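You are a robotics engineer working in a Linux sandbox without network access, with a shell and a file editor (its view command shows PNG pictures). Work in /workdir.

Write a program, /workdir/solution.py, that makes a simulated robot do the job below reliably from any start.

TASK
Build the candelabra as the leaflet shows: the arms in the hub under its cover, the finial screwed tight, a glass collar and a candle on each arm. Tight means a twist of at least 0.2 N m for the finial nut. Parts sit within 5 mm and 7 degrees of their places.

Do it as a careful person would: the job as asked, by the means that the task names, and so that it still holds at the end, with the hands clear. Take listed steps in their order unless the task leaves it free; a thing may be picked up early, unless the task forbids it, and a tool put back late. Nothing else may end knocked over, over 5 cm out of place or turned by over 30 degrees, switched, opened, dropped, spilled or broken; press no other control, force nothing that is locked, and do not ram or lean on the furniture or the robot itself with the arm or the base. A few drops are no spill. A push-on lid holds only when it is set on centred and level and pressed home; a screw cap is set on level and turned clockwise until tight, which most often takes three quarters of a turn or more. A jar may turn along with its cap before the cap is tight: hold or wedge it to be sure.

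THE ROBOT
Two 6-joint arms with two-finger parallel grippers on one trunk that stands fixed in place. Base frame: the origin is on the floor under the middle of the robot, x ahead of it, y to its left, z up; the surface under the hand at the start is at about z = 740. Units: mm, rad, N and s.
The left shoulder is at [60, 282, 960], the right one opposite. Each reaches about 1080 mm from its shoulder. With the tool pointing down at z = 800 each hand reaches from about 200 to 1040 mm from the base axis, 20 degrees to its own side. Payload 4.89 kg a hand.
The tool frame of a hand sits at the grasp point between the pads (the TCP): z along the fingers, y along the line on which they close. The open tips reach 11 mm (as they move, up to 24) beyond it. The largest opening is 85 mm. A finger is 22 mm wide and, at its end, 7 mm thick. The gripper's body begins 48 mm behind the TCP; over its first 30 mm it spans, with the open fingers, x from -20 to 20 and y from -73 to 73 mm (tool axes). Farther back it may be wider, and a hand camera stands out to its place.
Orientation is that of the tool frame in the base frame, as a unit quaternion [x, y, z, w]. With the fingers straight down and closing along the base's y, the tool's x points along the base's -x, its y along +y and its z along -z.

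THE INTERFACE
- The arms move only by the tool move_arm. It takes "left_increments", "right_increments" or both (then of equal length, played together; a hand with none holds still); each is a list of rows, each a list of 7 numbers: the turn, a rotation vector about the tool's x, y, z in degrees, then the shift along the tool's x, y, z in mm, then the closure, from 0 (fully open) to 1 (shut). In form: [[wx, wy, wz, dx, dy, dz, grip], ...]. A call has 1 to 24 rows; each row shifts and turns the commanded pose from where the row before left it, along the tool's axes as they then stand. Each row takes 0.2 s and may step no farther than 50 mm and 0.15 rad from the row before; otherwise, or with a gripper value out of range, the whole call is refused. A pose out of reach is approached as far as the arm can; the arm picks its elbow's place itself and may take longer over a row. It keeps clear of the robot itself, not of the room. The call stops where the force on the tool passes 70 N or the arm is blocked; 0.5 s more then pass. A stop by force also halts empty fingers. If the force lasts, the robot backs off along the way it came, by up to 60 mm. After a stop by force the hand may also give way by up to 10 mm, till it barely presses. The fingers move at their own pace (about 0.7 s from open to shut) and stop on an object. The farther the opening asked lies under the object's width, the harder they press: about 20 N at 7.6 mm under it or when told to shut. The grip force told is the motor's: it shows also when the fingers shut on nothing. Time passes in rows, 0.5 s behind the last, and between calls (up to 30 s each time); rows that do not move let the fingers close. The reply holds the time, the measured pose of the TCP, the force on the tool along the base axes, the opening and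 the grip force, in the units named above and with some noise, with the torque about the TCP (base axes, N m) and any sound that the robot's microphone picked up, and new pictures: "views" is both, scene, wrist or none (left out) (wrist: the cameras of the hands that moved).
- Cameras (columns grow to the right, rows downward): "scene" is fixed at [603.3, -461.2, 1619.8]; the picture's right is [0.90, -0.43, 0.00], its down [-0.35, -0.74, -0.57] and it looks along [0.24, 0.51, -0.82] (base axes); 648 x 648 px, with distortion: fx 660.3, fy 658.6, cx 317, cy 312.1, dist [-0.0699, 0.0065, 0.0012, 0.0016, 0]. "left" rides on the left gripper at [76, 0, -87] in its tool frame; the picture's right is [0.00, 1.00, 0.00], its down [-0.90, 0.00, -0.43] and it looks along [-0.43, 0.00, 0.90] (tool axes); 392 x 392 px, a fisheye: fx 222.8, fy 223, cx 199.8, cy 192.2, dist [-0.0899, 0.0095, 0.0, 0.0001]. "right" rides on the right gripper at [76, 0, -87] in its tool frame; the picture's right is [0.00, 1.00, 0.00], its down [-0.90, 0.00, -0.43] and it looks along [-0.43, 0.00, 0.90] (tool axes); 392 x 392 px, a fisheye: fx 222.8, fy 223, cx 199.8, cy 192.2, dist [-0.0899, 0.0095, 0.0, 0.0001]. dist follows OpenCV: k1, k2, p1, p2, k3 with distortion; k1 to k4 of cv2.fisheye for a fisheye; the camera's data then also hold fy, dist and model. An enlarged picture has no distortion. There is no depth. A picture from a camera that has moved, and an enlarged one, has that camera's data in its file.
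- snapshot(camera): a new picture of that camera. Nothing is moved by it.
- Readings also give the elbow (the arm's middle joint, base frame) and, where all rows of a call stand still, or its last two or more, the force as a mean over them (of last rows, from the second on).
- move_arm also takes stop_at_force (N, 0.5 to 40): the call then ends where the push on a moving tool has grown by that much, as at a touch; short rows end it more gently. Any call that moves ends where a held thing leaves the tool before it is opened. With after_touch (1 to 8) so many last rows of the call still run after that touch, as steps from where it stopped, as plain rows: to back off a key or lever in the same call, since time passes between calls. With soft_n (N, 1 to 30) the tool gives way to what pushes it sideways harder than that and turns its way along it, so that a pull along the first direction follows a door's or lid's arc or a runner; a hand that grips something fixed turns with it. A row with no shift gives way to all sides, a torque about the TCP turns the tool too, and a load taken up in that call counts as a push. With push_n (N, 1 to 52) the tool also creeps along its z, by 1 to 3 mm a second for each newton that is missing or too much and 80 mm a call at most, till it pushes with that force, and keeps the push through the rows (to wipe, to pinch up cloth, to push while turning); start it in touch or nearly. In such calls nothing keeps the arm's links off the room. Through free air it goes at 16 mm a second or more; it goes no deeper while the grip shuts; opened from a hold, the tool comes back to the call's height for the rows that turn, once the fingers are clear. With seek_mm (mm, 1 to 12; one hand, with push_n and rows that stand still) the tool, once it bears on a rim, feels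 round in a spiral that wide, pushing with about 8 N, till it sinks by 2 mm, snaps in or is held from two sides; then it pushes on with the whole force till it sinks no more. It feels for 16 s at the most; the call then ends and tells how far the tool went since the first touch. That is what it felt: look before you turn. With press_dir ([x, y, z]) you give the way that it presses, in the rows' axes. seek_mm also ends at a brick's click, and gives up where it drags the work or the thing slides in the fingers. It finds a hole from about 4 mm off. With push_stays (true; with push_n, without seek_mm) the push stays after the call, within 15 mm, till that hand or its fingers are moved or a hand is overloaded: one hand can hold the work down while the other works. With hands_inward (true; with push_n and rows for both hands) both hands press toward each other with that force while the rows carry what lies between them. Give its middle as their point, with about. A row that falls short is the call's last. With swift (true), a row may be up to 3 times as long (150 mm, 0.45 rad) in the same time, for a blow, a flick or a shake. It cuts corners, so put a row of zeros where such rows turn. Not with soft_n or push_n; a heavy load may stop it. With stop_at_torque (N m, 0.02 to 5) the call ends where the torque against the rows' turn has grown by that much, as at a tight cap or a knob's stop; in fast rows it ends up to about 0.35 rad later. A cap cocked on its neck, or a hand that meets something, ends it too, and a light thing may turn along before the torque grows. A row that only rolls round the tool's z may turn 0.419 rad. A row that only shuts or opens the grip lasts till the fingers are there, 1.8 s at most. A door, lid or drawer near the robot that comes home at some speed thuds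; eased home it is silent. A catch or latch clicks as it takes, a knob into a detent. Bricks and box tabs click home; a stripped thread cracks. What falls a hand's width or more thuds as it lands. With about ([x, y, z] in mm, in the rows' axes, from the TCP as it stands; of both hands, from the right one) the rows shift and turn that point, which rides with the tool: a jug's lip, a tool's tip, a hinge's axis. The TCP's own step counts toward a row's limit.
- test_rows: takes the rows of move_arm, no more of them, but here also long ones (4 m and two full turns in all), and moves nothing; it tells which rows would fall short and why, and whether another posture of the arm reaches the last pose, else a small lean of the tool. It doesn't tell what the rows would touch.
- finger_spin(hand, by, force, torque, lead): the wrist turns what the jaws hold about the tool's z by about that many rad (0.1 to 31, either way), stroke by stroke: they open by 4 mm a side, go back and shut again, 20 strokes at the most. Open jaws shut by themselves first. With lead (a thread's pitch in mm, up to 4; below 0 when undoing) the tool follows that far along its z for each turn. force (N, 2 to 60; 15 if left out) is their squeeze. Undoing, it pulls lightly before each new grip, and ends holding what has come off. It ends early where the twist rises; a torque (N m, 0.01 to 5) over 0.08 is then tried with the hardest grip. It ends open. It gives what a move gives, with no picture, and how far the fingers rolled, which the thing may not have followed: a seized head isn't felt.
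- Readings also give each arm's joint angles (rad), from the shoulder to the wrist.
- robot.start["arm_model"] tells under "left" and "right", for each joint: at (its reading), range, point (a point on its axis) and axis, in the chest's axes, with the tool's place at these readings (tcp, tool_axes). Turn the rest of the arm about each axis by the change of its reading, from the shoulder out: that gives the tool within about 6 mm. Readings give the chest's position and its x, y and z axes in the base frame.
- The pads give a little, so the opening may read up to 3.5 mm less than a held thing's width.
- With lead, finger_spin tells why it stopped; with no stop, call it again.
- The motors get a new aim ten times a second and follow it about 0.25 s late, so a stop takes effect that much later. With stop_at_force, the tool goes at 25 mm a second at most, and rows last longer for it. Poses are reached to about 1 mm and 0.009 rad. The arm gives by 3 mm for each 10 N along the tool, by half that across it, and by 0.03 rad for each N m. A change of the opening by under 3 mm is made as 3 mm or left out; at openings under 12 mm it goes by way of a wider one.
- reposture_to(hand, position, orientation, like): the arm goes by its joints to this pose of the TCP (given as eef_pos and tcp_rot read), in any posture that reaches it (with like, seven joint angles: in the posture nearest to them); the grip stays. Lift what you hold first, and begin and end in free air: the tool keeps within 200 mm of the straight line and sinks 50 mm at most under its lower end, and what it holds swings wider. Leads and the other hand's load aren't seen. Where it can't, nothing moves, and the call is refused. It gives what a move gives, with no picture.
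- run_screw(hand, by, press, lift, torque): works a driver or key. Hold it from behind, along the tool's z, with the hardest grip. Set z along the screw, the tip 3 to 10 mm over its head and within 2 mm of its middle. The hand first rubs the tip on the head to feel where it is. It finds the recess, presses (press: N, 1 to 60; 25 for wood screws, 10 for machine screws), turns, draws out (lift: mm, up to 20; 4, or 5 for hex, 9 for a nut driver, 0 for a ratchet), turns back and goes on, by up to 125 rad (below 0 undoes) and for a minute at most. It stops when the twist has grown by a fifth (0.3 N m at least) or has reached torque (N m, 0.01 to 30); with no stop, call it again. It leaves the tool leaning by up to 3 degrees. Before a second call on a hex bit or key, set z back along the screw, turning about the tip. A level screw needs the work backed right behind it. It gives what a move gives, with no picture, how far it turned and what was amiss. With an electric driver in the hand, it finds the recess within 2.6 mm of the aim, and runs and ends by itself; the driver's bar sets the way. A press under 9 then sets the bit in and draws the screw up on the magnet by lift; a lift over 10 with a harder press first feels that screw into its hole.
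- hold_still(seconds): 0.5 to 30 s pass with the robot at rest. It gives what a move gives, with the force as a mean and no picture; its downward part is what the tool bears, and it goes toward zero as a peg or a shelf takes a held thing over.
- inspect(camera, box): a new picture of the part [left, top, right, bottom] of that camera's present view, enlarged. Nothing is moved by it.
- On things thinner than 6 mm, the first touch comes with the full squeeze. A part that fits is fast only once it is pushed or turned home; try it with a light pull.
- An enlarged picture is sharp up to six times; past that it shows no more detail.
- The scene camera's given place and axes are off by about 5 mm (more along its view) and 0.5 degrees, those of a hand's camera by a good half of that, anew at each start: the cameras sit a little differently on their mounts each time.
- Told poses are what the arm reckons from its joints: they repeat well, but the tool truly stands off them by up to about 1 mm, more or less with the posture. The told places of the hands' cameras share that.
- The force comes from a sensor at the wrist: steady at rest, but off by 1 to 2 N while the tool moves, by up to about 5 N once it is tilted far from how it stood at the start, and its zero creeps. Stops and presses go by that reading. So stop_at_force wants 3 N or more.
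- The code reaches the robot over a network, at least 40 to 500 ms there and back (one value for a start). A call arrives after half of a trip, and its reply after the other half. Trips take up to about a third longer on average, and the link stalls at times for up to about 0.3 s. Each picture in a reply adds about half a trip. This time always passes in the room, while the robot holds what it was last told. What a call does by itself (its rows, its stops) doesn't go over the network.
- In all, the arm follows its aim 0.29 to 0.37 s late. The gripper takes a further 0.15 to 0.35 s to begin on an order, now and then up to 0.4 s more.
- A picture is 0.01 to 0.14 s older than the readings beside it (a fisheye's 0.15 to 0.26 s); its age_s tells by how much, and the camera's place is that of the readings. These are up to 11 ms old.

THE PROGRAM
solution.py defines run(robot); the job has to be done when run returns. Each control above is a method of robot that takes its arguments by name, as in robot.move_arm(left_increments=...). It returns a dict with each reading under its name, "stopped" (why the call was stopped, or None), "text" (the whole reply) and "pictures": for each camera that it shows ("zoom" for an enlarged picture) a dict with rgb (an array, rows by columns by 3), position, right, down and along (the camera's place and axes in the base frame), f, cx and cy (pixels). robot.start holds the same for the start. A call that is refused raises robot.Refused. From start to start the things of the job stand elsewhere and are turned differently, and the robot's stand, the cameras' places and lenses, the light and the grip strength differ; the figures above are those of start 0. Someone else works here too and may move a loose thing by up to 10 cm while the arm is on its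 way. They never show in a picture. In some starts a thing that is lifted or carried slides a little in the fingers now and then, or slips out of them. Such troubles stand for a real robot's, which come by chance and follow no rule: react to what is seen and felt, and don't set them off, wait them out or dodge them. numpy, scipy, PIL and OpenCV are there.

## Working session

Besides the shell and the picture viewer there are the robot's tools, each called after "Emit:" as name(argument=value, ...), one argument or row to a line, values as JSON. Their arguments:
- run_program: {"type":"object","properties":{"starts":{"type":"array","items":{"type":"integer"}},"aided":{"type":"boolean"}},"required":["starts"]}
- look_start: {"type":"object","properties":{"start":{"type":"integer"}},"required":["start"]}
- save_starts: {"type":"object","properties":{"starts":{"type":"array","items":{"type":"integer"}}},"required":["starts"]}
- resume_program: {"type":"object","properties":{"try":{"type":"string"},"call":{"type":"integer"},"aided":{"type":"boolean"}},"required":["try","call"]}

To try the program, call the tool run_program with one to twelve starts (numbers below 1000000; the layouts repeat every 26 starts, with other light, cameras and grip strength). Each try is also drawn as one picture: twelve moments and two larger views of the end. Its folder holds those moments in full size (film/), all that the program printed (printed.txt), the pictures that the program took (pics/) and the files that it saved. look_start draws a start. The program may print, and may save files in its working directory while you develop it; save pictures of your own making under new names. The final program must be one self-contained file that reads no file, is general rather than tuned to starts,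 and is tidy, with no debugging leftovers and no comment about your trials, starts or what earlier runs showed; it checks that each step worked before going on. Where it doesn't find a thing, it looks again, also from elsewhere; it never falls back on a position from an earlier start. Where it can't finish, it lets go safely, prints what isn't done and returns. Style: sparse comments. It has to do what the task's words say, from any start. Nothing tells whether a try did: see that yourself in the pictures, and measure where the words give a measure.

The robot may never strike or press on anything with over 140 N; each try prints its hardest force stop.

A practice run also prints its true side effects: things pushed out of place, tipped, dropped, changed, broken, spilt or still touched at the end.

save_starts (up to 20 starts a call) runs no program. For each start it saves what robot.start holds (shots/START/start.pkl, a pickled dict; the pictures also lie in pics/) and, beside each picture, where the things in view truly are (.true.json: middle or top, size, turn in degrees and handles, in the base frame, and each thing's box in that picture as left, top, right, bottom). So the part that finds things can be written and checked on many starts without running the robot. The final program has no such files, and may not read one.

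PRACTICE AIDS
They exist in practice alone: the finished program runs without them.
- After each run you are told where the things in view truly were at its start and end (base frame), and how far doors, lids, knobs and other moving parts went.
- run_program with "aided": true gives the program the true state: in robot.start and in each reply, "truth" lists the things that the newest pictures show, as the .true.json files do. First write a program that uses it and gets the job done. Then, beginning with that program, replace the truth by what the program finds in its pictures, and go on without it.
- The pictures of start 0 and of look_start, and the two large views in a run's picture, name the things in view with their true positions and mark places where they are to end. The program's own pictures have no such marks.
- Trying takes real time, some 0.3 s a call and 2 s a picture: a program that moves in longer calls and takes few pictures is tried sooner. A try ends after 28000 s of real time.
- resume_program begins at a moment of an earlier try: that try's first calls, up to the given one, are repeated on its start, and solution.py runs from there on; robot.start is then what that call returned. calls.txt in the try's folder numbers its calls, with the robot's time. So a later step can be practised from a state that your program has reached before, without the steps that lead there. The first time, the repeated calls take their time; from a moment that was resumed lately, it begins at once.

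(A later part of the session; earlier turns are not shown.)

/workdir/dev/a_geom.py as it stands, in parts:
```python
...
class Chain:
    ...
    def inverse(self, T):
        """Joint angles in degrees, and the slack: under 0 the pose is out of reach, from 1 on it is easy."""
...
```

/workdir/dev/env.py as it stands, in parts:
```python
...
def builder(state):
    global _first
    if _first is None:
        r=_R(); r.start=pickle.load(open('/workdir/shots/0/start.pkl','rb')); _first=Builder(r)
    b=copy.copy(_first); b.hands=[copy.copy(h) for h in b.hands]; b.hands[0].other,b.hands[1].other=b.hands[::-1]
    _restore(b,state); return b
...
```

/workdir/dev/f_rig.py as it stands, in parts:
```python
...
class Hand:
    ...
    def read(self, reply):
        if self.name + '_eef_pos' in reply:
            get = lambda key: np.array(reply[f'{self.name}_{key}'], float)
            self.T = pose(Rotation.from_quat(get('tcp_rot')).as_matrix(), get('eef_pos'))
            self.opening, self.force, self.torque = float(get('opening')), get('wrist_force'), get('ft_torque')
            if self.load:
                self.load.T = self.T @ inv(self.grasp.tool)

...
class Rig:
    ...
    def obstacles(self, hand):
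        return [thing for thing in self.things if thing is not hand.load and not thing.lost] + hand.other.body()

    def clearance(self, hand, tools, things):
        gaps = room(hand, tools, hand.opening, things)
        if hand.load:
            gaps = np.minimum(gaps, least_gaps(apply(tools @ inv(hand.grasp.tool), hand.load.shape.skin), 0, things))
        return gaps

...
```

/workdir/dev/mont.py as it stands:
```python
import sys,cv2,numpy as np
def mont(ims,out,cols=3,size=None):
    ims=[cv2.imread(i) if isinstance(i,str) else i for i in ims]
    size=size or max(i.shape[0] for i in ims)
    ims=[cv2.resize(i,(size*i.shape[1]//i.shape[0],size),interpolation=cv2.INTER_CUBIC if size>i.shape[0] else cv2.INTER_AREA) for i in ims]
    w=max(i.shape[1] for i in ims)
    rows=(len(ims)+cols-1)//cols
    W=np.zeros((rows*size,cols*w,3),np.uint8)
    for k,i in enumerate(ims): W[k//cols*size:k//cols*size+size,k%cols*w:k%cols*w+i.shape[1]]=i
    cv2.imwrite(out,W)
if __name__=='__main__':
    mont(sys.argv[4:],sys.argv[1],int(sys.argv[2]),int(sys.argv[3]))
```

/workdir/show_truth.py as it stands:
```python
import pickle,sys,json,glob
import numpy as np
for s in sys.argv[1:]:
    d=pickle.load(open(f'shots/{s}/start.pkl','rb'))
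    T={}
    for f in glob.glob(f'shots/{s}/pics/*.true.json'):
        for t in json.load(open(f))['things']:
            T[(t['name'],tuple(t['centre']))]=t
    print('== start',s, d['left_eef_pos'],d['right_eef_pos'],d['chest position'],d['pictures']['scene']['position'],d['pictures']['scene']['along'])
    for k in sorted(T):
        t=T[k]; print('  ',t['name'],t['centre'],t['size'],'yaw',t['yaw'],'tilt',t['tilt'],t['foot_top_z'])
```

```bash
cd /workdir && cat runs/019_start1/log.txt | cut -c1-220; echo; tail -20 runs/019_start1/trace.txt | cut -c1-200; echo; cat runs/019_start2/log.txt | cut -c1-200
```

```text
  34    31s found leaflet [1069.36 82.34 874.81] 0.59
  34    41s found tray [809.62 -155.40 752.91] 0.34
  34    41s found rack [794.93 401.19 755.11] 0.34
  34    45s found foot [884.12 90.63 824.05] 0.39
  34    58s found collar [818.60 -139.06 757.66] 0.51
  34    59s found collar [964.07 -272.88 749.86] 0.48
  34    59s found bead [651.85 578.74 760.55] 0.48
  34    59s found collar [809.54 -240.16 757.77] 0.47
  34    59s found cover [731.53 -266.62 757.87] 0.38
  40    76s examined cover (([732.13 -265.98 758.81], 0.01, 0.53), ([732.12 -265.99 758.81], 0.01, 0.53), ([777.59 -271.00 779.62], 82.18, 0.09))
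  40    76s    truth cover at [732.12 -265.99 758.81] err [0.12 0.01 -0.19] tilt 0.01 0 yaw -0.01 47.00
  40    81s found hub [649.72 283.55 765.60] 0.53
  40    86s found candle [677.97 468.06 793.04] 0.32
  40    86s found candle [894.48 -155.01 796.59] 0.31
  40    86s found candle [894.29 -80.11 796.66] 0.28
  40   100s found arm [913.15 305.08 778.99] 0.27
  40   109s found arm [668.43 445.87 755.84] 0.26
  40   119s found arm [795.04 452.99 786.38] 0.26
  40   124s found finial [681.78 -258.54 748.82] 0.19
  46   144s examined finial (([685.22 -262.26 737.02], 118.62, 0.06), ([692.21 -260.44 755.87], 129.79, 0.04), ([684.87 -238.90 753.70], 94.31, 0.05))
  46   144s found finial [830.10 -64.02 760.14] 0.17
  52   151s examined finial (([832.24 -63.39 761.81], 90.04, 0.37), ([832.25 -63.38 761.82], 90.07, 0.36), ([832.04 -47.81 753.66], 127.38, 0.12))
  52   151s    truth finial at [832.24 -63.39 761.81] err [0.24 0.61 0.81] tilt 90.04 90 yaw -36.91 -126.00
  58   158s work [885.68 90.31 820.96] [-0.00 0.00 -0.07] 0.45
  58   158s take foot left (8, 0.04, (12, 15)) 34 15.00 15.00
  63   166s recheck [-0.92 0.03 0.13] 0.52
  66   169s gripped foot 8.00 [-1.40 2.30 0.60] 22.60
  69   173s load foot 0.42 [0.45 -0.25 -0.25] [0.25 0.26 0.06]
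  69   173s put down foot [686.00 70.00 740.00]
  69   176s TROUBLE there is no clear way for the right arm
  69   176s CHECKPOINT trouble 1 t= 143.70
  70   178s put down foot [686.00 70.00 740.00]
  70   182s TROUBLE there is no clear way for the right arm
  70   182s CHECKPOINT trouble 1 t= 147.90
  70   182s put down foot [686.00 70.00 740.00]
  70   185s TROUBLE there is no clear way for the right arm
  70   185s CHECKPOINT trouble 1 t= 147.90
  70   185s put down foot [686.00 70.00 740.00]
  70   189s TROUBLE there is no clear way for the right arm
  70   189s CHECKPOINT trouble 1 t= 147.90
  70   189s put down foot [686.00 70.00 740.00]
  70   192s TROUBLE there is no clear way for the right arm
  70   192s CHECKPOINT trouble 1 t= 147.90
  70   192s put down foot [686.00 70.00 740.00]
  70   195s TROUBLE there is no clear way for the right arm
  70   195s CHECKPOINT trouble 1 t= 147.90
  70   195s put down foot [686.00 70.00 740.00]
  70   198s TROUBLE there is no clear way for the right arm
  70   198s CHECKPOINT trouble 1 t= 147.90
  70   198s put down foot [686.00 70.00 740.00]
  70   201s TROUBLE there is no clear way for the right arm
  70   201s CHECKPOINT trouble 1 t= 147.90

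51 t=113.2 hold_still {'seconds': 0.5}   
52 t=113.2 inspect {'camera': 'right'}   
53 t=118.0 move_arm {'left_increments': 12} [893.7, 123.0, 982.9] [-0.2, 0.5, 0.0] [-0.1, -0.01, 0.0] 85.1  left joints allow a turn about the tool's z of: [3.665, -2.269]
54 t=119.1 hold_still {'seconds': 0.5}   
55 t=119.1 inspect {'camera': 'left'}   
56 t=122.5 move_arm {'left_increments': 7} [929.7, 194.0, 926.7] [0.2, 0.3, -1.4] [-0.19, 0.08, 0.01] 85.1  left joints allow a turn about the tool's z of: [2.967, -2.967]
57 t=123.6 hold_still {'seconds': 0.5}   
58 t=123.6 inspect {'camera': 'left'}   
59 t=125.6 move_arm {'left_increments': 1} [930.4, 193.0, 926.8] [0.2, 0.8, -1.4] [-0.23, 0.09, 0.02] 33.4  left joints allow a turn about the tool's z of: [2.967, -2.967]
60 t=131.7 move_arm {'left_increments': 24} [866.3, 89.3, 990.5] [-0.5, 0.5, 0.3] [-0.09, -0.05, -0.04] 33.4  left joints allow a turn about the tool's z of: [0.524, -5.411]
61 t=133.0 move_arm {'left_increments': 2} [862.8, 84.5, 964.8] [-0.6, -0.1, 1.0] [0.0, -0.05, 0.0] 33.4  left joints allow a turn about the tool's z of: [0.349, -5.585]
62 t=134.1 hold_still {'seconds': 0.5}   
63 t=134.1 inspect {'camera': 'left'}   
64 t=135.9 move_arm {'left_increments': 3} [876.9, 88.0, 913.9] [-0.1, -0.2, 0.9] [0.0, 0.04, 0.0] 33.4  left joints allow a turn about the tool's z of: [0.349, -5.585]
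65 t=138.3 move_arm {'left_increments': 8, 'stop_at_force': 6} [880.0, 88.4, 899.5] [-0.6, 0.2, 1.1] [-0.05, -0.04, 0.0] 33.4  left joints allow a turn about the tool's z of: [0.349, -5.585]
66 t=139.7 move_arm {'left_increments': 1} [879.9, 89.0, 899.3] [-1.4, 2.3, 0.6] [0.02, 0.03, 0.01] 8.0  left joints allow a turn about the tool's z of: [0.349, -5.585]
67 t=142.6 move_arm {'left_increments': 10, 'stop_at_force': 22} [880.3, 88.3, 949.1] [-0.8, 0.1, -10.3] [-0.04, -0.04, -0.04] 8.0  left joints allow a turn about the tool's z of: [0.349, -5.585]
68 t=143.7 hold_still {'seconds': 0.5}   
69 t=143.7 inspect {'camera': 'left'}   
70 t=147.9 move_arm {'left_increments': 1, 'stop_at_force': 22} [880.7, 88.8, 953.4] [-0.6, 0.2, -10.1] [-0.06, 0.0, -0.03] 8.0  left joints allow a turn about the tool's z of: [0.349, -5.585]

  34    37s found leaflet [1071.62 143.09 875.38] 0.52
  34    47s found rack [818.96 413.02 754.98] 0.38
  34    48s found tray [815.36 -174.81 751.75] 0.36
  34    51s found foot [873.07 99.06 820.85] 0.48
  34    62s found collar [815.14 -174.78 758.04] 0.57
  34    62s found collar [781.26 -58.35 757.74] 0.54
  34    62s found cover [695.93 -198.47 759.62] 0.50
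  34    62s found collar [787.87 -253.38 756.21] 0.48
  34    63s found bead [641.07 343.22 761.27] 0.40
  34    67s found hub [837.41 305.59 769.65] 0.42
  34    73s found candle [900.11 -180.08 795.56] 0.32
  34    73s found candle [895.70 -255.12 795.82] 0.31
  34    73s found candle [904.51 -105.25 795.34] 0.28
  34    86s found arm [728.33 539.74 757.86] 0.29
  34    96s found arm [938.27 480.58 779.67] 0.27
  34   105s found arm [794.59 435.24 761.97] 0.20
  40   127s examined arm (([794.75 434.83 761.01], 85.53, 0.34), ([794.75 434.83 761.01], 85.53, 0.34), ([736.84 457.36 778.91], 5.75, 0.07))
  40   127s    truth arm at [794.75 434.83 761.01] err [-0.25 -0.17 0.01] tilt 85.53 85 yaw 64.43 65.00
  40   132s found finial [906.59 492.44 744.21] 0.17
  46   147s examined finial (([879.49 507.25 765.52], 69.94, 0.13), ([898.06 523.30 750.46], 120.47, 0.05), ([898.60 510.76 757.38], 82.23, 0.08))
  49   153s examined finial (([879.50 507.27 765.50], 69.95, 0.13), ([891.56 522.62 753.91], 119.56, 0.11), ([897.62 511.41 757.51], 85.43, 0.09))
  49   155s found finial [887.28 495.57 757.99] 0.13
  55   164s examined finial (([921.34 528.40 749.76], 109.41, 0.09), ([885.60 520.52 756.89], 116.04, 0.07), ([892.85 468.57 768.23], 84.86, 0.06))
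  55   166s found finial [787.01 491.13 753.13] 0.11
  61   173s examined finial (([820.22 522.00 750.49], 100.46, 0.04), ([748.61 506.50 750.84], 134.93, 0.05), ([810.58 504.17 754.79], 102.47, 0.06))
  61   174s found finial [802.15 508.92 770.17] 0.15
  67   181s examined finial (([822.18 503.05 757.54], 111.62, 0.04), ([789.01 495.30 759.33], 92.95, 0.06), ([783.22 522.05 762.40], 76.89, 0.05))
  67   182s found finial [692.28 -278.97 761.04] 0.11
  73   189s examined finial (([697.83 -273.51 760.31], 89.64, 0.42), ([697.82 -273.51 760.31], 89.65, 0.42), ([703.50 -289.10 752.28], 109.31, 0.14))
  73   189s    truth finial at [697.83 -273.51 760.31] err [-0.17 -0.51 -0.69] tilt 89.64 90 yaw -142.29 127.00
  79   195s work [872.94 99.91 820.86] [0.00 0.00 -0.34] 0.51
  79   195s take foot left (8, 0.00, (12, 345)) 34 14.94 15.00
  83   200s recheck [0.14 -0.59 0.21] 0.51
  86   203s gripped foot 8.20 [-0.40 0.80 0.70] 42.20
  89   205s load foot 0.45 [0.23 -0.06 -0.75] [0.08 -0.13 -0.02]
  89   205s put down foot [686.00 130.00 740.00]
  92   211s load foot 0.50 [0.05 -0.12 0.19] [-0.21 0.18 0.06]
  94   214s down [685.50 129.94 740.62] [-0.50 -0.10 -8.70]
 103   223s work [685.85 130.64 820.59] [0.00 -0.00 0.00] 0.51
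 103   223s CHECKPOINT step 1 t= 208.40
 110   232s examined bead (([641.84 343.22 763.89], 43.29, 0.54), ([642.13 343.25 764.53], 134.12, 0.52), ([641.89 343.21 764.11], 68.84, 0.25), ([641.88 343.19 764.07], 115.53, 0.22), ([641.85 343.21
 110   232s    truth bead at [641.85 343.21 763.89] err [-0.15 0.21 -0.11] tilt 43.30 135 yaw 87.45 89.00
 110   232s take bead left (51, 0.00, (11, 315)) 77 2.25 45.00
 114   236s recheck [0.73 -0.15 0.86] 0.42
 117   239s gripped bead 51.70 [0.70 0.10 0.10] 42.10
 120   242s load bead 0.42 [0.79 -0.20 -0.80] [0.11 1.82 -0.11]
 120   242s set on bead left [685.84 130.64 779.59] 69 46.77
 124   247s load bead 0.32 [-0.83 -0.08 0.86] [-0.08 -0.83 0.08]
 124   247s tracked foot [-0.09 -0.14 0.10] [-0.00 -0.00 -0.00] 0.46
 125   249s CHECKPOINT hover 1 t= 248.40
 126   251s lowered 110.54 [2.60 -2.30 -0.90] [0.12 0.11 0.03]
 128   257s lowered 1.09 [2.80 -1.80 -0.70] [0.13 0.11 -0.01]
 132   260s confirm bead [-0.44 0.47 0.99] [-1.74 -0.55 -0.02] 0.48
 132   260s    truth bead at [685.76 130.51 802.69] err [-0.24 -0.49 -0.31] tilt 0.00 180 yaw 45.00 53.00
 132   260s CHECKPOINT step 2 t= 265.70
 139   268s examined hub (([837.12 305.72 768.69], 0.02, 0.58), ([837.12 305.72 768.69], 0.02, 0.58), ([835.11 286.01 766.68], 7.65, 0.06))
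 139   268s    truth hub at [837.12 305.72 768.69] err [-0.88 -0.28 -0.31] tilt 0.02 0 yaw 110.52 140.00
 139   268s take hub left (58, 0.00, (8, 0)) 84 0.02 0.00
 143   275s recheck [-0.08 0.44 0.66] 0.60
 146   278s gripped hub 57.50 [0.10 0.70 -0.40] 41.50
 149   282s load hub 0.55 [0.38 -0.06 -0.85] [0.01 0.06 0.08]
 149   282s set on hub left [685.75 130.50 825.69] 76 0.36
 153   287s load hub 0.54 [-0.03 0.01 0.03] [0.07 -0.04 0.06]
 153   287s tracked foot [0.20 0.62 0.32] [0.00 0.00 -0.00] 0.38
 154   288s CHECKPOINT hover 2 t= 308.00
 155   291s lowered 42.55 [0.60 -0.50 -2.30] [-0.05 0.09 0.01]
 156   296s lowered 1.55 [0.00 -0.40 -0.20] [-0.03 0.08 0.01]
 160   299s confirm hub [-0.36 0.22 1.09] [0.08 -0.09 0.32] 0.53
 160   299s    truth hub at [685.95 131.13 846.51] err [-0.05 0.13 -0.49] tilt 0.00 0 yaw 90.00 120.00
 160   299s CHECKPOINT step 3 t= 322.10
 167   308s examined arm (([938.55 480.52 777.32], 5.90, 0.34), ([938.55 480.52 777.32], 5.90, 0.34), ([930.55 498.53 766.87], 51.93, 0.06))
 167   308s    truth arm at [938.55 480.52 777.32] err [-0.45 -0.48 0.32] tilt 5.90 6 yaw -178.72 -179.00
 167   309s take arm left (11.50, 0.60, 29) 37.50 10.11 16.00
 172   316s recheck [-0.16 -0.05 0.23] 0.35
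 175   319s gripped arm 11.90 [0.30 0.40 -0.30] 41.80
 178   323s load arm 0.41 [0.20 0.32 -1.08] [0.13 -0.13 -0.04]
 178   323s set on arm left [685.95 150.22 855.71] 29.50 15.78
 182   329s load arm 0.38 [0.47 0.07 2.85] [-0.15 -4.12 0.08]
 182   329s tracked hub [-0.11 -0.14 0.08] [-0.09 -0.06 0.53] 0.53
 188   338s load arm 0.40 [0.05 0.13 0.12] [-0.21 0.08 0.01]
 188   338s tracked hub [-0.74 -0.52 -0.53] [0.30 0.06 -0.35] 0.58
 188   338s aligned (hub) [-0.06 0.00 -0.02] 0.63
 188   338s aligned (hub) [0.53 0.03 -0.01] 0.39
 188   338s tracked hub [-0.05 -0.02 0.04] [0.03 0.12 0.26] 0.62
 188   338s aligned (hub) [0.01 -0.01 0.00] 0.63
 188   338s aligned (hub) [-0.03 0.03 -0.03] 0.39
 188   338s load arm 0.39 [-0.89 -0.56 1.42] [-0.03 -0.46 0.31]
 189   339s CHECKPOINT hover 3 t= 377.00
 190   342s lowered 25.26 [1.10 -1.70 -2.10] [-0.04 0.25 -0.02]
 191   349s lowered 0.82 [1.10 -0.60 -0.50] [0.03 0.15 -0.01]
 195   353s confirm arm [0.84 0.72 0.34] [-3.32 -2.61 0.48] 0.33
 195   353s    truth arm at [684.83 197.10 858.60] err [-0.17 0.10 -0.40] tilt 5.23 3 yaw 90.79 91.00
 196   355s CHECKPOINT step 4 t= 393.10
 203   365s examined arm (([728.72 539.52 756.61], 85.18, 0.36), ([728.72 539.52 756.61], 85.18, 0.36), ([747.02 542.07 775.97], 26.48, 0.06))
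 203   365s    truth arm at [728.72 539.52 756.61] err [0.72 0.52 0.61] tilt 85.18 85 yaw 139.90 139.00
 203   367s take arm left (25, 0.50, 494) 51 5.20 90.00
 207   374s recheck [-0.03 -0.19 0.14] 0.33
 210   379s gripped arm 25.20 [0.80 0.40 0.70] 42.20
 213   384s load arm 0.26 [-0.04 0.04 -0.23] [-0.54 0.18 -0.81]
 213   384s hand over left [677.66 -99.82 875.39] (11.50, 0.00, 11)
 220   400s load arm 0.24 [-0.40 0.13 0.15] [0.60 0.15 0.39]
 220   400s load arm 0.42 [0.17 0.28 1.09] [-0.46 0.08 0.28]
 223   406s gripped arm 11.90 [0.40 0.60 -0.30] 41.90
 228   415s load arm 0.28 [0.40 0.07 -0.81] [0.13 -0.13 0.03]
 228   415s set on arm right [701.69 120.98 855.23] 29.50 0.20
 234   430s load arm 0.37 [0.02 -0.16 -0.34] [-0.05 0.01 -0.06]
 234   430s tracked hub [0.39 -0.12 0.17] [-1.19 -0.05 -0.53] 0.50
 241   441s load arm 0.32 [0.04 -0.05 0.00] [-0.06 0.04 0.01]
 241   441s tracked hub [0.16 -0.07 0.48] [-0.89 -0.32 1.60] 0.57
 241   441s aligned (hub) [0.05 -0.00 0.05] 0.55
 241   441s aligned (hub) [-0.06 0.04 0.05] 0.45
 241   441s tracked hub [0.02 -0.02 0.06] [-0.12 -0.05 -0.65] 0.60
 241   441s aligned (hub) [-0.00 -0.00 0.00] 0.56
 241   441s aligned (hub) [0.01 -0.01 -0.01] 0.46
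 241   441s load arm 0.36 [-0.22 -0.02 0.83] [-0.01 -0.20 0.05]
 242   442s CHECKPOINT hover 4 t= 485.30
 243   448s lowered -0.86 [-0.10 0.50 1.60] [0.01 0.01 -0.01]
 247   453s confirm arm [0.59 -0.25 -0.08] [1.20 1.75 0.25] 0.31
 247   453s    truth arm at [743.82 98.54 861.06] err [-0.18 -0.46 1.06] tilt 2.73 3 yaw -28.91 -29.00
 248   455s CHECKPOINT step 5 t= 499.80
 255   467s examined arm (([794.96 435.18 760.28], 85.51, 0.33), ([794.96 435.18 760.28], 85.52, 0.33), ([801.83 473.63 758.60], 83.78, 0.07))
 255   467s    truth arm at [794.96 435.18 760.28] err [-0.04 0.18 -0.72] tilt 85.52 85 yaw 64.39 65.00
 255   469s take arm left (25, 1.10, 782) 43 8.95 90.00
 259   475s recheck [0.21 -0.57 0.47] 0.29
 262   480s gripped arm 25.50 [0.00 0.40 0.40] 41.90
 265   484s load arm 0.26 [0.87 -0.18 -1.18] [0.06 0.39 0.62]
 265   484s hand over left [762.50 -99.52 875.59] (11.50, 0.00, 11)
 272   499s load arm 0.28 [-1.36 -0.12 0.26] [-0.50 -4.35 0.83]
 272   499s load arm 0.39 [1.60 0.31 1.60] [-0.19 3.89 -1.10]
 275   504s gripped arm 11.90 [-1.30 -0.30 0.50] 42.50
 280   511s load arm 0.42 [0.39 -0.21 -0.33] [0.09 0.24 -0.17]
 280   511s set on arm right [669.17 120.75 856.24] 29.50 1.76
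 284   518s load arm 0.29 [-2.46 -0.08 6.01] [-0.28 -6.54 -0.13]
 284   518s tracked hub [0.09 -0.23 0.08] [0.73 0.68 -7.81] 0.40
 291   530s load arm 0.19 [-1.38 -0.29 6.90] [0.19 -6.72 -0.05]
 291   530s tracked hub [0.19 0.02 0.08] [0.21 0.66 8.26] 0.45
 291   530s aligned (hub) [0.04 0.00 0.01] 0.47
 291   530s aligned (hub) [-0.14 -0.03 -0.07] 0.33
 291   530s tracked hub [-0.01 0.01 -0.02] [0.02 0.08 0.61] 0.49
 291   531s aligned (hub) [-0.01 0.00 -0.01] 0.49
 291   531s aligned (hub) [0.02 -0.04 0.00] 0.33
 291   532s load arm 0.34 [3.37 0.28 -10.21] [-0.16 9.15 0.13]
 292   535s CHECKPOINT hover 5 t= 587.20
< truncated 46 characters >.01 0.02 0.01]
 297   545s confirm arm [0.01 -0.09 -0.32] [2.22 -0.22 -0.62] 0.29
 297   545s    truth arm at [630.12 95.64 861.94] err [0.12 -0.36 0.94] tilt 1.94 1 yaw -148.70 -148.00
 298   547s CHECKPOINT step 6 t= 601.00
 305   555s examined cover (([696.65 -198.42 758.15], 0.02, 0.50), ([696.65 -198.42 758.15], 0.02, 0.50), ([679.75 -148.23 770.92], 92.48, 0.17))
 305   555s    truth cover at [696.65 -198.42 758.15] err [-0.35 -0.42 -0.85] tilt 0.02 0 yaw 0.00 -61.00
 305   555s take cover right (54, 0.00, (3.50, 0)) 80 0.02 0.00
 309   559s recheck [0.25 0.42 0.01] 0.55
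 312   564s gripped cover 51.70 [-0.20 -0.20 0.90] 41.60
 315   568s load cover 0.58 [-0.06 -0.29 -0.64] [0.30 -0.79 0.01]
 315   568s set on cover right [685.95 131.12 867.01] 72 0.95
 319   574s load cover 0.57 [0.18 -0.06 -0.36] [0.06 -0.35 0.00]
 319   574s tracked foot [-0.38 -0.85 0.05] [0.00 0.00 -0.00] 0.38
 320   576s CHECKPOINT hover 6 t= 636.80
 321   583s lowered 0.21 [0.00 0.40 1.40] [0.01 0.01 0.00]
 325   588s confirm cover [0.26 -0.65 -0.59] [-0.34 0.44 0.00] 0.50
 325   588s    truth cover at [685.58 130.28 878.06] err [-0.42 0.28 0.06] tilt 0.00 0 yaw 60.00 -2.00
 325   588s CHECKPOINT step 7 t= 647.40
 332   596s examined finial (([694.03 -277.79 760.61], 85.22, 0.38), ([694.03 -277.79 760.61], 85.18, 0.38), ([709.07 -297.00 758.66], 94.32, 0.14))
 332   596s    truth finial at [694.03 -277.79 760.61] err [-0.97 -0.79 -1.39] tilt 85.22 86 yaw -142.09 -131.00
 332   613s take finial right (27, 0.60, (3, 330)) 53 56.41 30.00
 336   625s recheck [-0.06 0.66 -0.10] 0.41
 339   630s gripped finial 26.50 [0.40 0.40 0.20] 41.90
 342   634s load finial 0.42 [0.31 -0.13 0.08] [0.13 0.15 -0.08]
 342   634s put down finial [656.00 -25.00 740.00]
 345   642s load finial 0.44 [0.18 -0.18 -0.21] [-0.08 -0.07 0.05]
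 347   646s down [655.78 -24.91 739.44] [0.10 0.20 1.00]
 356   659s examined finial (([655.81 -24.88 760.02], 0.01, 0.32), ([658.34 -24.55 755.12], 133.36, 0.08), ([647.49 -30.99 753.67], 105.62, 0.06))
 356   659s    truth finial at [655.81 -24.88 760.02] err [-0.19 -0.88 -0.98] tilt 0.01 0 yaw -165.00 -97.00
 356   659s take finial left (27, 0.00, (6, 0)) 53 0.01 0.00
 360   665s recheck [1.32 0.71 -0.18] 0.45
 363   670s gripped finial 26.90 [1.60 -0.10 -0.10] 41.70
 366   673s load finial 0.46 [-0.43 -0.18 0.00] [0.10 -0.11 0.00]
 366   673s set on finial left [685.57 130.27 889.06] 45 0.44
 367   675s TROUBLE the finial slipped out of the fingers
 367   675s CHECKPOINT trouble 7 t= 739.30
 378   697s found finial [659.55 -16.46 753.28] 0.13
 384   708s examined finial (([669.27 -22.88 749.04], 98.21, 0.16), ([662.66 -19.50 751.24], 127.89, 0.11), ([666.84 -29.35 756.09], 90.66, 0.05))
 387   714s examined finial (([668.72 -22.65 749.74], 99.54, 0.11), ([704.00 -59.70 755.51], 67.10, 0.08), ([649.59 -22.53 752.28], 103.25, 0.06))
 387   714s found finial [668.36 -42.74 764.44] 0.09
 393   723s examined finial (([659.94 -22.31 758.42], 95.11, 0.08), ([644.12 -13.84 762.14], 91.26, 0.09), ([666.62 -40.47 765.43], 69.99, 0.06))
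 393   723s found finial [596.09 -5.11 759.08] 0.07
 399   732s examined finial (([582.39 19.79 753.39], 115.58, 0.09), ([582.46 -12.64 757.22], 89.44, 0.10), ([561.03 -31.46 756.42], 119.81, 0.08))
 402   737s examined finial (([565.79 -31.17 758.76], 107.81, 0.07), ([563.15 -44.70 758.05], 114.13, 0.08), ([594.65 -6.71 765.00], 83.50, 0.06))
 402   738s found finial [595.53 -45.53 766.28] 0.06
 408   747s examined finial (([599.96 -93.98 760.27], 128.28, 0.10), ([638.94 -13.78 755.67], 107.24, 0.06), ([597.51 -49.28 769.67], 77.24, 0.06))
 411   752s examined finial (([575.01 -22.34 760.80], 112.62, 0.07), ([579.18 -62.42 752.46], 108.49, 0.06), ([596.34 -49.11 771.49], 72.99, 0.06))
 411   752s found finial [724.51 -45.39 755.32] 0.05
 417   760s examined finial (([689.59 -88.35 759.29], 118.95, 0.08), ([679.89 -19.78 754.87], 121.78, 0.04), ([726.15 -38.88 748.26], 94.67, 0.02))
 448   802s found finial [659.74 -19.25 760.44] 0.19
 454   812s examined finial (([660.51 -19.20 759.76], 0.01, 0.32), ([648.56 -21.98 754.16], 111.23, 0.07), ([660.87 -18.03 754.49], 126.54, 0.08))
 454   812s    truth finial at [660.51 -19.20 759.76] err [-0.49 -0.20 -1.24] tilt 0.01 0 yaw 120.43 -152.00
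 460   819s examined finial (([660.31 -19.43 759.84], 0.02, 0.33), ([652.33 -12.89 746.56], 100.88, 0.20), ([658.59 -30.37 752.99], 100.63, 0.10))
 460   819s    truth finial at [660.31 -19.43 759.84] err [-0.69 -0.43 -1.16] tilt 0.02 0 yaw 120.51 -152.00
 460   819s take finial left (27, 0.00, (6, 0)) 53 0.02 0.00
 464   825s recheck [-0.60 0.19 -0.03] 0.41
 467   830s gripped finial 26.90 [0.90 0.10 -0.30] 41.20
 471   838s load finial 0.45 [-0.17 -0.22 -0.25] [0.10 0.30 -0.00]
 471   838s set on finial left [685.57 130.27 889.06] 45 0.34
 475   843s load finial 0.47 [0.00 -0.03 -0.04] [-0.09 0.16 0.00]
 475   843s tracked foot [-0.35 0.29 0.14] [0.01 0.00 -0.00] 0.48
 476   845s CHECKPOINT hover 7 t= 939.90
 477   849s lowered 6.71 [0.90 0.00 -0.80] [-0.04 0.19 -0.02]
 481   854s confirm finial [0.12 -0.15 -0.61] [-0.01 0.35 0.00] 0.38
 481   854s    truth finial at [685.22 130.57 918.20] err [-0.78 -0.43 0.20] tilt 0.01 0 yaw 135.00 -138.00
 485   859s tracked foot [0.25 -0.22 -0.11] [-0.00 0.00 0.00] 0.42
 488   927s spin 24.33 None [685.50 130.40 921.70] 40.80
 490   989s spin 8.62 None [686.40 130.40 918.80] 40.50
 492  1037s spin 2.95 the twist at the wrist rose to the torque asked for [686.10 130.60 917.10] 40.10
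 496  1041s confirm finial [-0.01 -0.14 -0.14] [0.01 -0.07 0.00] 0.40
 496  1041s    truth finial at [685.47 130.33 910.08] err [-0.53 0.33 0.08] tilt 0.01 0 yaw -150.00 -162.00
 503  1049s work [685.80 130.93 821.35] [-0.01 0.00 -0.41] 0.28
 503  1049s CHECKPOINT step 8 t= 1149.00
 511  1060s examined collar (([781.49 -58.09 756.75], 0.01, 0.68), ([781.49 -58.10 756.76], 0.01, 0.68), ([800.68 -68.02 774.94], 84.87, 0.06))
 511  1060s    truth collar at [781.49 -58.09 756.75] err [-0.51 -0.09 -1.25] tilt 0.01 0 yaw -0.00 -8.00
 511  1060s take collar left (58, 0.00, (8, 0)) 84 0.01 0.00
 515  1068s recheck [1.11 0.25 0.66] 0.64
 518  1072s gripped collar 56.80 [1.30 0.50 -0.60] 41.60
 521  1075s load collar 0.63 [0.27 0.30 -1.14] [0.14 0.28 -0.00]
 521  1075s set on collar left [683.17 230.47 858.92] 76 5.89
 525  1081s load collar 0.66 [0.02 0.02 -0.02] [-0.08 0.05 0.00]
 525  1081s tracked arm [1.39 -0.41 0.94] [0.99 0.29 -1.34] 0.33
 526  1082s CHECKPOINT hover 8 t= 1200.30
 527  1088s lowered 4.84 [1.60 -0.60 0.90] [0.05 0.26 -0.01]
 528  1092s lowered 4.44 [2.20 0.20 2.10] [-0.02 0.33 -0.03]
 529  1096s lowered 4.35 [1.70 0.00 2.20] [0.02 0.26 0.00]
 536  1111s load collar 0.63 [0.04 0.02 -0.03] [-0.01 0.06 0.00]
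 536  1111s tracked arm [-0.65 0.27 2.62] [2.62 1.00 0.46] 0.29
 536  1111s aligned (arm) [-0.51 -0.96 -0.99] 0.36
 536  1111s aligned (arm) [0.16 0.06 0.11] 0.37
 536  1111s tracked arm [-0.11 -0.04 0.06] [0.05 -0.13 -0.27] 0.43
 536  1111s aligned (arm) [-0.03 -0.02 -0.02] 0.36
 536  1111s aligned (arm) [0.02 0.06 0.02] 0.39
 536  1111s load collar 0.57 [0.10 -0.03 0.29] [0.14 0.05 -0.00]
 537  1113s CHECKPOINT hover 8 t= 1223.10
 538  1119s lowered -0.28 [1.80 0.30 0.60] [0.02 0.30 -0.01]
 542  1123s confirm collar [0.10 -0.17 1.29] [-1.65 -5.23 -0.04] 0.36
 542  1123s    truth collar at [684.47 230.59 874.70] err [-0.53 -0.41 0.70] tilt 2.25 1 yaw 15.92 8.00
 543  1126s CHECKPOINT step 9 t= 1239.10
 550  1135s examined collar (([787.48 -253.19 757.12], 0.01, 0.66), ([787.48 -253.19 757.12], 0.01, 0.66), ([755.23 -279.85 777.30], 87.30, 0.23))
 550  1135s    truth collar at [787.48 -253.19 757.12] err [-0.52 -0.19 -0.88] tilt 0.01 0 yaw 0.01 -78.00
 550  1135s take collar right (58, 0.00, (8, 345)) 84 14.99 15.00
 553  1140s recheck [0.03 0.78 0.10] 0.73
 556  1145s gripped collar 57.10 [-0.50 0.70 1.10] 42.30
 559  1149s load collar 0.54 [-0.68 -0.97 0.10] [-0.09 -0.51 0.02]
 559  1149s set on collar right [774.38 82.74 861.28] 76 13.78
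 563  1155s load collar 0.62 [0.21 -0.10 -0.25] [0.09 0.16 -0.02]
 563  1156s tracked arm [-0.88 0.42 1.60] [-0.10 -2.19 -0.38] 0.42
 564  1158s CHECKPOINT hover 9 t= 1278.10
 565  1166s lowered -0.71 [-0.40 0.40 1.90] [-0.09 -0.13 -0.05]
 569  1172s confirm collar [0.18 0.05 -0.96] [-0.00 -0.41 -0.00] 0.55
 569  1172s    truth collar at [773.67 82.84 874.03] err [-0.33 -0.16 0.03] tilt 2.15 2 yaw -13.57 -91.00
 569  1172s CHECKPOINT step 10 t= 1288.50
 576  1181s examined collar (([815.21 -174.61 757.16], 0.02, 0.66), ([815.23 -174.61 757.16], 0.02, 0.65), ([772.09 -179.00 779.17], 97.70, 0.05))
 576  1181s    truth collar at [815.21 -174.61 757.16] err [-0.79 -0.61 -0.84] tilt 0.02 0 yaw -179.71 -94.00
 576  1181s take collar right (58, 0.00, (8, 0)) 84 0.02 0.00
 579  1186s recheck [-0.62 -0.57 -0.17] 0.68
 582  1191s gripped collar 0.00 [-0.60 1.00 0.90] 32.80
 582  1191s TROUBLE the fingers did not close well on the collar
 582  1191s CHECKPOINT trouble 10 t= 1313.40
 591  1200s examined collar (([800.34 -227.90 762.25], 12.90, 0.12), ([790.00 -223.39 757.68], 15.08, 0.07), ([770.52 -205.57 756.84], 12.62, 0.04))
 600  1212s found collar [795.36 -237.18 756.51] 0.55
 606  1223s examined collar (([795.88 -236.63 757.16], 0.02, 0.71), ([795.88 -236.63 757.17], 0.02, 0.71), ([789.37 -272.14 779.68], 81.87, 0.06))
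 606  1223s    truth collar at [795.88 -236.63 757.17] err [-0.12 -0.63 -0.83] tilt 0.02 0 yaw -0.05 -94.00
 606  1223s take collar right (58, 0.00, (8, 0)) 84 0.02 0.00
 609  1228s recheck [0.28 0.10 0.22] 0.66
 612  1233s gripped collar 57.50 [0.10 0.30 1.20] 42.20
 615  1237s load collar 0.65 [-0.60 -0.57 -0.39] [-0.20 -0.19 -0.00]
 615  1237s set on collar right [600.95 78.51 865.68] 76 2.01
 616  1239s TROUBLE the collar slipped out of the fingers
 616  1239s CHECKPOINT trouble 10 t= 1373.80
 628  1255s found collar [796.86 -227.71 756.70] 0.55
 634  1263s examined collar (([796.83 -227.17 756.96], 0.01, 0.74), ([796.83 -227.17 756.96], 0.01, 0.74), ([795.11 -186.45 757.38], 3.68, 0.06))
 634  1263s    truth collar at [796.83 -227.17 756.96] err [-0.17 -0.17 -1.04] tilt 0.01 0 yaw -0.01 -97.00
 634  1263s take collar right (58, 0.00, (8, 0)) 84 0.01 0.00
 637  1268s recheck [0.10 -0.53 0.28] 0.62
 640  1274s gripped collar 57.50 [0.00 0.50 1.40] 42.00
 643  1278s load collar 0.61 [0.21 -0.48 -0.58] [-0.16 0.01 -0.00]
 643  1278s set on collar right [600.95 78.51 865.68] 76 2.07
 647  1284s load collar 0.67 [0.04 -0.03 -0.01] [0.16 0.11 -0.00]
 647  1285s tracked arm [-0.31 0.85 -0.06] [-0.69 -0.52 0.24] 0.44
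 648  1286s CHECKPOINT hover 10 t= 1436.00
 649  1292s lowered -1.24 [-0.10 0.50 1.90] [-0.12 -0.02 -0.03]
 653  1296s confirm collar [0.07 0.02 -1.36] [-0.33 0.27 0.00] 0.56
 653  1296s    truth collar at [600.54 79.08 875.57] err [-0.46 -0.92 1.57] tilt 1.50 1 yaw 31.15 -66.00
 653  1296s CHECKPOINT step 11 t= 1446.70
 660  1305s examined candle (([895.67 -254.54 793.93], 0.03, 0.45), ([895.63 -254.56 793.93], 0.03, 0.44), ([895.63 -254.56 793.93], 0.03, 0.44))
 660  1305s    truth candle at [895.67 -254.54 793.93] err [-0.33 -0.54 -1.07] tilt 0.03 0 yaw 0.00 -94.00
 660  1305s take candle right (18, 0.04, (12, 15)) 44 14.97 15.00
 664  1310s recheck [-0.49 0.06 -0.00] 0.58
 667  1314s gripped candle 18.00 [-0.80 0.40 1.70] 41.20
 670  1318s load candle 0.22 [0.64 0.27 -1.34] [-0.28 -0.48 -0.08]
 670  1318s set on candle right [684.49 230.40 869.90] 36 13.72
 674  1324s load candle 0.36 [0.21 0.14 -0.17] [-0.02 0.06 -0.01]
 674  1324s tracked arm [-0.59 -0.90 -0.26] [-0.28 0.10 0.28] 0.35
 675  1326s CHECKPOINT hover 11 t= 1486.70
 676  1334s lowered 1.05 [-0.70 0.80 2.50] [-0.04 -0.03 -0.04]
 680  1340s confirm candle [-0.38 0.19 0.15] [1.19 0.17 -0.01] 0.45
 680  1340s    truth candle at [683.59 231.60 916.44] err [-0.41 0.60 -0.56] tilt 2.52 1 yaw 31.18 -62.00
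 680  1340s CHECKPOINT step 12 t= 1497.50
 687  1350s examined candle (([900.35 -179.44 794.12], 0.02, 0.50), ([900.38 -179.38 794.10], 0.02, 0.50), ([900.35 -179.44 794.12], 0.02, 0.50))
 687  1350s    truth candle at [900.35 -179.44 794.12] err [-0.65 -0.44 -0.88] tilt 0.02 0 yaw -93.57 -94.00
 687  1350s take candle right (18, 0.04, (12, 15)) 44 14.98 15.00
 692  1359s recheck [0.11 -0.27 0.01] 0.51
 695  1363s gripped candle 17.30 [0.10 0.60 1.60] 41.50
 698  1367s load candle 0.35 [-11.80 -0.45 3.21] [-0.01 -11.23 -0.00]
 698  1367s set on candle right [773.49 82.90 869.24] 36 23.70
 702  1373s load candle 0.34 [0.21 -0.43 0.54] [-0.42 3.19 -0.17]
 702  1373s tracked arm [9.98 -3.17 -0.13] [0.05 0.16 1.05] 0.13
 709  1390s work [685.59 131.11 820.99] [0.01 -0.02 -0.11] 0.30
 709  1390s TROUBLE the arm was not where it had been
 709  1390s CHECKPOINT trouble 12 t= 1559.10
 709  1390s set on candle right [773.17 82.92 868.90] 36 20.54
 713  1395s load candle 0.23 [5.10 -0.40 3.18] [-0.67 10.11 -0.22]
 713  1395s tracked arm [0.00 0.00 0.00] [0.00 0.00 0.00] 0.00
 720  1416s work [685.85 130.92 820.83] [0.01 -0.00 0.01] 0.31
 720  1416s TROUBLE the arm was not where it had been
 720  1416s CHECKPOINT trouble 12 t= 1582.10
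 720  1416s set on candle right [773.43 82.74 868.74] 36 10.76
 724  1422s load candle 0.25 [0.05 -0.17 -0.20] [0.32 -0.13 0.07]
 724  1422s tracked arm [-0.57 0.33 -0.22] [0.13 0.20 -0.78] 0.36
 725  1424s CHECKPOINT hover 12 t= 1590.20
 726  1429s lowered 9.62 [-1.90 1.40 0.00] [-0.01 0.09 -0.05]
 727  1436s lowered -4.58 [-3.90 1.60 3.70] [0.09 0.16 -0.02]
 731  1441s confirm candle [0.61 0.01 0.28] [-0.09 -0.72 -0.01] 0.61
 731  1441s    truth candle at [774.48 81.90 915.34] err [-0.52 -1.10 -1.66] tilt 2.37 2 yaw -59.47 -57.00
 732  1446s CHECKPOINT step 13 t= 1609.10
 739  1454s examined candle (([905.20 -105.00 794.02], 0.02, 0.43), ([905.17 -105.02 794.02], 0.02, 0.42), ([905.17 -105.02 794.02], 0.02, 0.42))
 739  1454s    truth candle at [905.20 -105.00 794.02] err [0.20 -0.00 -0.98] tilt 0.02 0 yaw -0.00 -94.00
 739  1454s take candle right (18, 0.00, (12, 345)) 44 14.98 15.00
 743  1460s recheck [0.52 0.28 0.05] 0.42
 746  1465s gripped candle 18.00 [-0.60 0.30 1.20] 42.00
 749  1469s load candle 0.38 [-0.69 0.23 -0.00] [0.48 0.26 -0.13]
 749  1469s set on candle right [600.54 79.30 870.20] 36 16.81
 753  1475s load candle 0.43 [0.29 0.04 -0.29] [-0.03 -0.25 0.01]
 753  1475s tracked arm [-0.08 -0.79 -0.32] [0.16 -0.25 0.22] 0.47
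 754  1478s CHECKPOINT hover 13 t= 1648.50
 755  1486s lowered -0.62 [0.10 0.80 2.30] [-0.04 -0.11 -0.06]
 759  1490s confirm candle [-0.03 -0.04 0.20] [-0.51 0.02 -0.01] 0.44
 759  1490s    truth candle at [599.57 77.24 916.69] err [-0.43 -0.76 -0.31] tilt 1.80 2 yaw 16.27 -77.00
 759  1490s CHECKPOINT step 14 t= 1658.40
 766  1498s review candle [0.61 0.33 0.71] 0.31
 766  1498s review candle [0.79 0.10 0.87] 0.27
 766  1498s review candle [-0.14 0.01 0.35] 0.58
 766  1498s review collar [0.12 1.20 -0.34] 0.36
 766  1498s review collar [1.77 0.15 0.14] 0.35
 766  1498s review collar [0.19 0.23 -1.15] 0.36
```

```bash
cd /workdir && cat > /tmp/t1.py <<'E'
exec(open('/workdir/dev/env.py').read())
s=pickle.load(open('/workdir/runs/019_start1/state_70.pkl','rb'))
b=builder(s)
L,R=b.hands
print(L.T[:3,3],L.joints,R.T[:3,3],R.joints,R.opening)
for h in b.hands:
    print(h.name,b.clearance(h,h.T[None],b.obstacles(h)), b.clearance(h,h.home[None],b.obstacles(h)), h.chain.inverse(h.T)[1])
    for t in b.obstacles(h):
        c=b.clearance(h,h.T[None],[t])[0]
        if c<25: print('  ',t.name,t.middle,c)
E
python3 /tmp/t1.py; grep -n move_arm runs/019_start1/trace.txt | sed -n 14,30p | cut -c1-200
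```

```text
[880.7  88.8 953.4] [  15.25   52.84   44.79  110.65   97.43 -150.99] [817.7  18.5 858.4] [ 32.56  64.27  45.53 117.86 135.68  12.41] 85.1
left [19.88] [25.] 1.0005322494607682
   hand [780.28  62.52 913.74] 20.811221230201376
   limb [ 704.52  151.65 1025.81] 19.877572503638532
   limb [ 712.47  142.3  1014.05] 21.587267429140425
right [19.88] [25.] 0.8928251717643128
   foot [886.38  90.23 875.58] 23.617500240583844
   hand [ 860.74   83.52 1030.69] 20.341738807737443
   limb [ 744.07  163.58 1164.67] 19.877572503638532
47:47 t=108.2 move_arm {'right_increments': 8} [868.3, -69.6, 883.9] [-0.3, -0.1, 0.2] [0.0, -0.06, -0.01] 85.1  right joints allow a turn about the tool's z of: [3.316, -2.618]
50:50 t=112.1 move_arm {'right_increments': 9} [817.2, 18.8, 858.9] [-0.7, 1.4, -0.8] [-0.18, -0.1, -0.02] 85.1  right joints allow a turn about the tool's z of: [2.793, -3.142]
53:53 t=118.0 move_arm {'left_increments': 12} [893.7, 123.0, 982.9] [-0.2, 0.5, 0.0] [-0.1, -0.01, 0.0] 85.1  left joints allow a turn about the tool's z of: [3.665, -2.269]
56:56 t=122.5 move_arm {'left_increments': 7} [929.7, 194.0, 926.7] [0.2, 0.3, -1.4] [-0.19, 0.08, 0.01] 85.1  left joints allow a turn about the tool's z of: [2.967, -2.967]
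59:59 t=125.6 move_arm {'left_increments': 1} [930.4, 193.0, 926.8] [0.2, 0.8, -1.4] [-0.23, 0.09, 0.02] 33.4  left joints allow a turn about the tool's z of: [2.967, -2.967]
60:60 t=131.7 move_arm {'left_increments': 24} [866.3, 89.3, 990.5] [-0.5, 0.5, 0.3] [-0.09, -0.05, -0.04] 33.4  left joints allow a turn about the tool's z of: [0.524, -5.411]
61:61 t=133.0 move_arm {'left_increments': 2} [862.8, 84.5, 964.8] [-0.6, -0.1, 1.0] [0.0, -0.05, 0.0] 33.4  left joints allow a turn about the tool's z of: [0.349, -5.585]
64:64 t=135.9 move_arm {'left_increments': 3} [876.9, 88.0, 913.9] [-0.1, -0.2, 0.9] [0.0, 0.04, 0.0] 33.4  left joints allow a turn about the tool's z of: [0.349, -5.585]
65:65 t=138.3 move_arm {'left_increments': 8, 'stop_at_force': 6} [880.0, 88.4, 899.5] [-0.6, 0.2, 1.1] [-0.05, -0.04, 0.0] 33.4  left joints allow a turn about the tool's z of: [0.349, -5.585]
66:66 t=139.7 move_arm {'left_increments': 1} [879.9, 89.0, 899.3] [-1.4, 2.3, 0.6] [0.02, 0.03, 0.01] 8.0  left joints allow a turn about the tool's z of: [0.349, -5.585]
67:67 t=142.6 move_arm {'left_increments': 10, 'stop_at_force': 22} [880.3, 88.3, 949.1] [-0.8, 0.1, -10.3] [-0.04, -0.04, -0.04] 8.0  left joints allow a turn about the tool's z of: [0.349, -5.585]
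70:70 t=147.9 move_arm {'left_increments': 1, 'stop_at_force': 22} [880.7, 88.8, 953.4] [-0.6, 0.2, -10.1] [-0.06, 0.0, -0.03] 8.0  left joints allow a turn about the tool's z of: [0.349, -5.585]
```

```bash
cd /workdir && ls runs/019_start1 runs/019_start1/film | head -40; python3 show_truth.py 1
```

```text
runs/019_start1:
calls.txt
film
film.png
log.txt
pics
printed.txt
solution.py
state_69.pkl
state_70.pkl
trace.txt
views.pkl

runs/019_start1/film:
00_0s.png
01_7s.png
02_14s.png
03_26s.png
04_31s.png
05_64s.png
06_100s.png
07_108s.png
08_118s.png
09_133s.png
10_143s.png
11_148s.png
== start 1 [617.4, 233.1, 1077.0] [610.4, -297.4, 1041.2] [0.1, 0.1, 960.1] [ 536.6  351.6 1874.1] [ 0.1967 -0.1936 -0.9612]
   arm hub [650.0, 285.0, 765.0] [58.0, 58.0, 41.0] yaw -71.0 tilt 11 [739.0, 792.0]
   candelabra arm [669.0, 447.0, 756.0] [103.0, 36.0, 64.0] yaw -126.0 tilt 85 [734.0, 779.0]
   candelabra arm [796.0, 454.0, 784.0] [103.0, 36.0, 64.0] yaw -90.0 tilt 0 [752.0, 816.0]
   candelabra arm [913.0, 307.0, 777.0] [103.0, 36.0, 64.0] yaw 84.0 tilt 6 [740.0, 815.0]
   candelabra foot [886.0, 91.0, 821.0] [120.0, 120.0, 162.0] yaw 177.0 tilt 0 [740.0, 902.0]
   finial nut [832.0, -64.0, 761.0] [27.0, 27.0, 42.0] yaw -126.0 tilt 90 [748.0, 775.0]
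   glass bead [653.0, 580.0, 763.0] [52.0, 49.0, 46.0] yaw -90.0 tilt 0 [740.0, 786.0]
   glass collar [810.0, -240.0, 758.0] [58.0, 55.0, 20.0] yaw -90.0 tilt 0 [748.0, 768.0]
   glass collar [819.0, -139.0, 758.0] [58.0, 55.0, 20.0] yaw 47.0 tilt 0 [748.0, 768.0]
   glass collar [964.0, -273.0, 750.0] [58.0, 55.0, 20.0] yaw -117.0 tilt 0 [740.0, 760.0]
   hub cover [732.0, -266.0, 759.0] [54.0, 51.0, 22.0] yaw 47.0 tilt 0 [748.0, 770.0]
   parts board [795.0, 403.0, 754.0] [240.0, 250.0, 29.0] yaw -90.0 tilt 0 [740.0, 769.0]
   parts board [810.0, -155.0, 752.0] [240.0, 250.0, 24.0] yaw -90.0 tilt 0 [740.0, 764.0]
   short candle [895.0, -230.0, 795.0] [18.0, 18.0, 94.0] yaw -90.0 tilt 0 [748.0, 842.0]
   short candle [895.0, -155.0, 795.0] [18.0, 18.0, 94.0] yaw -90.0 tilt 0 [748.0, 842.0]
   short candle [895.0, -80.0, 795.0] [18.0, 18.0, 94.0] yaw -90.0 tilt 0 [748.0, 842.0]
```

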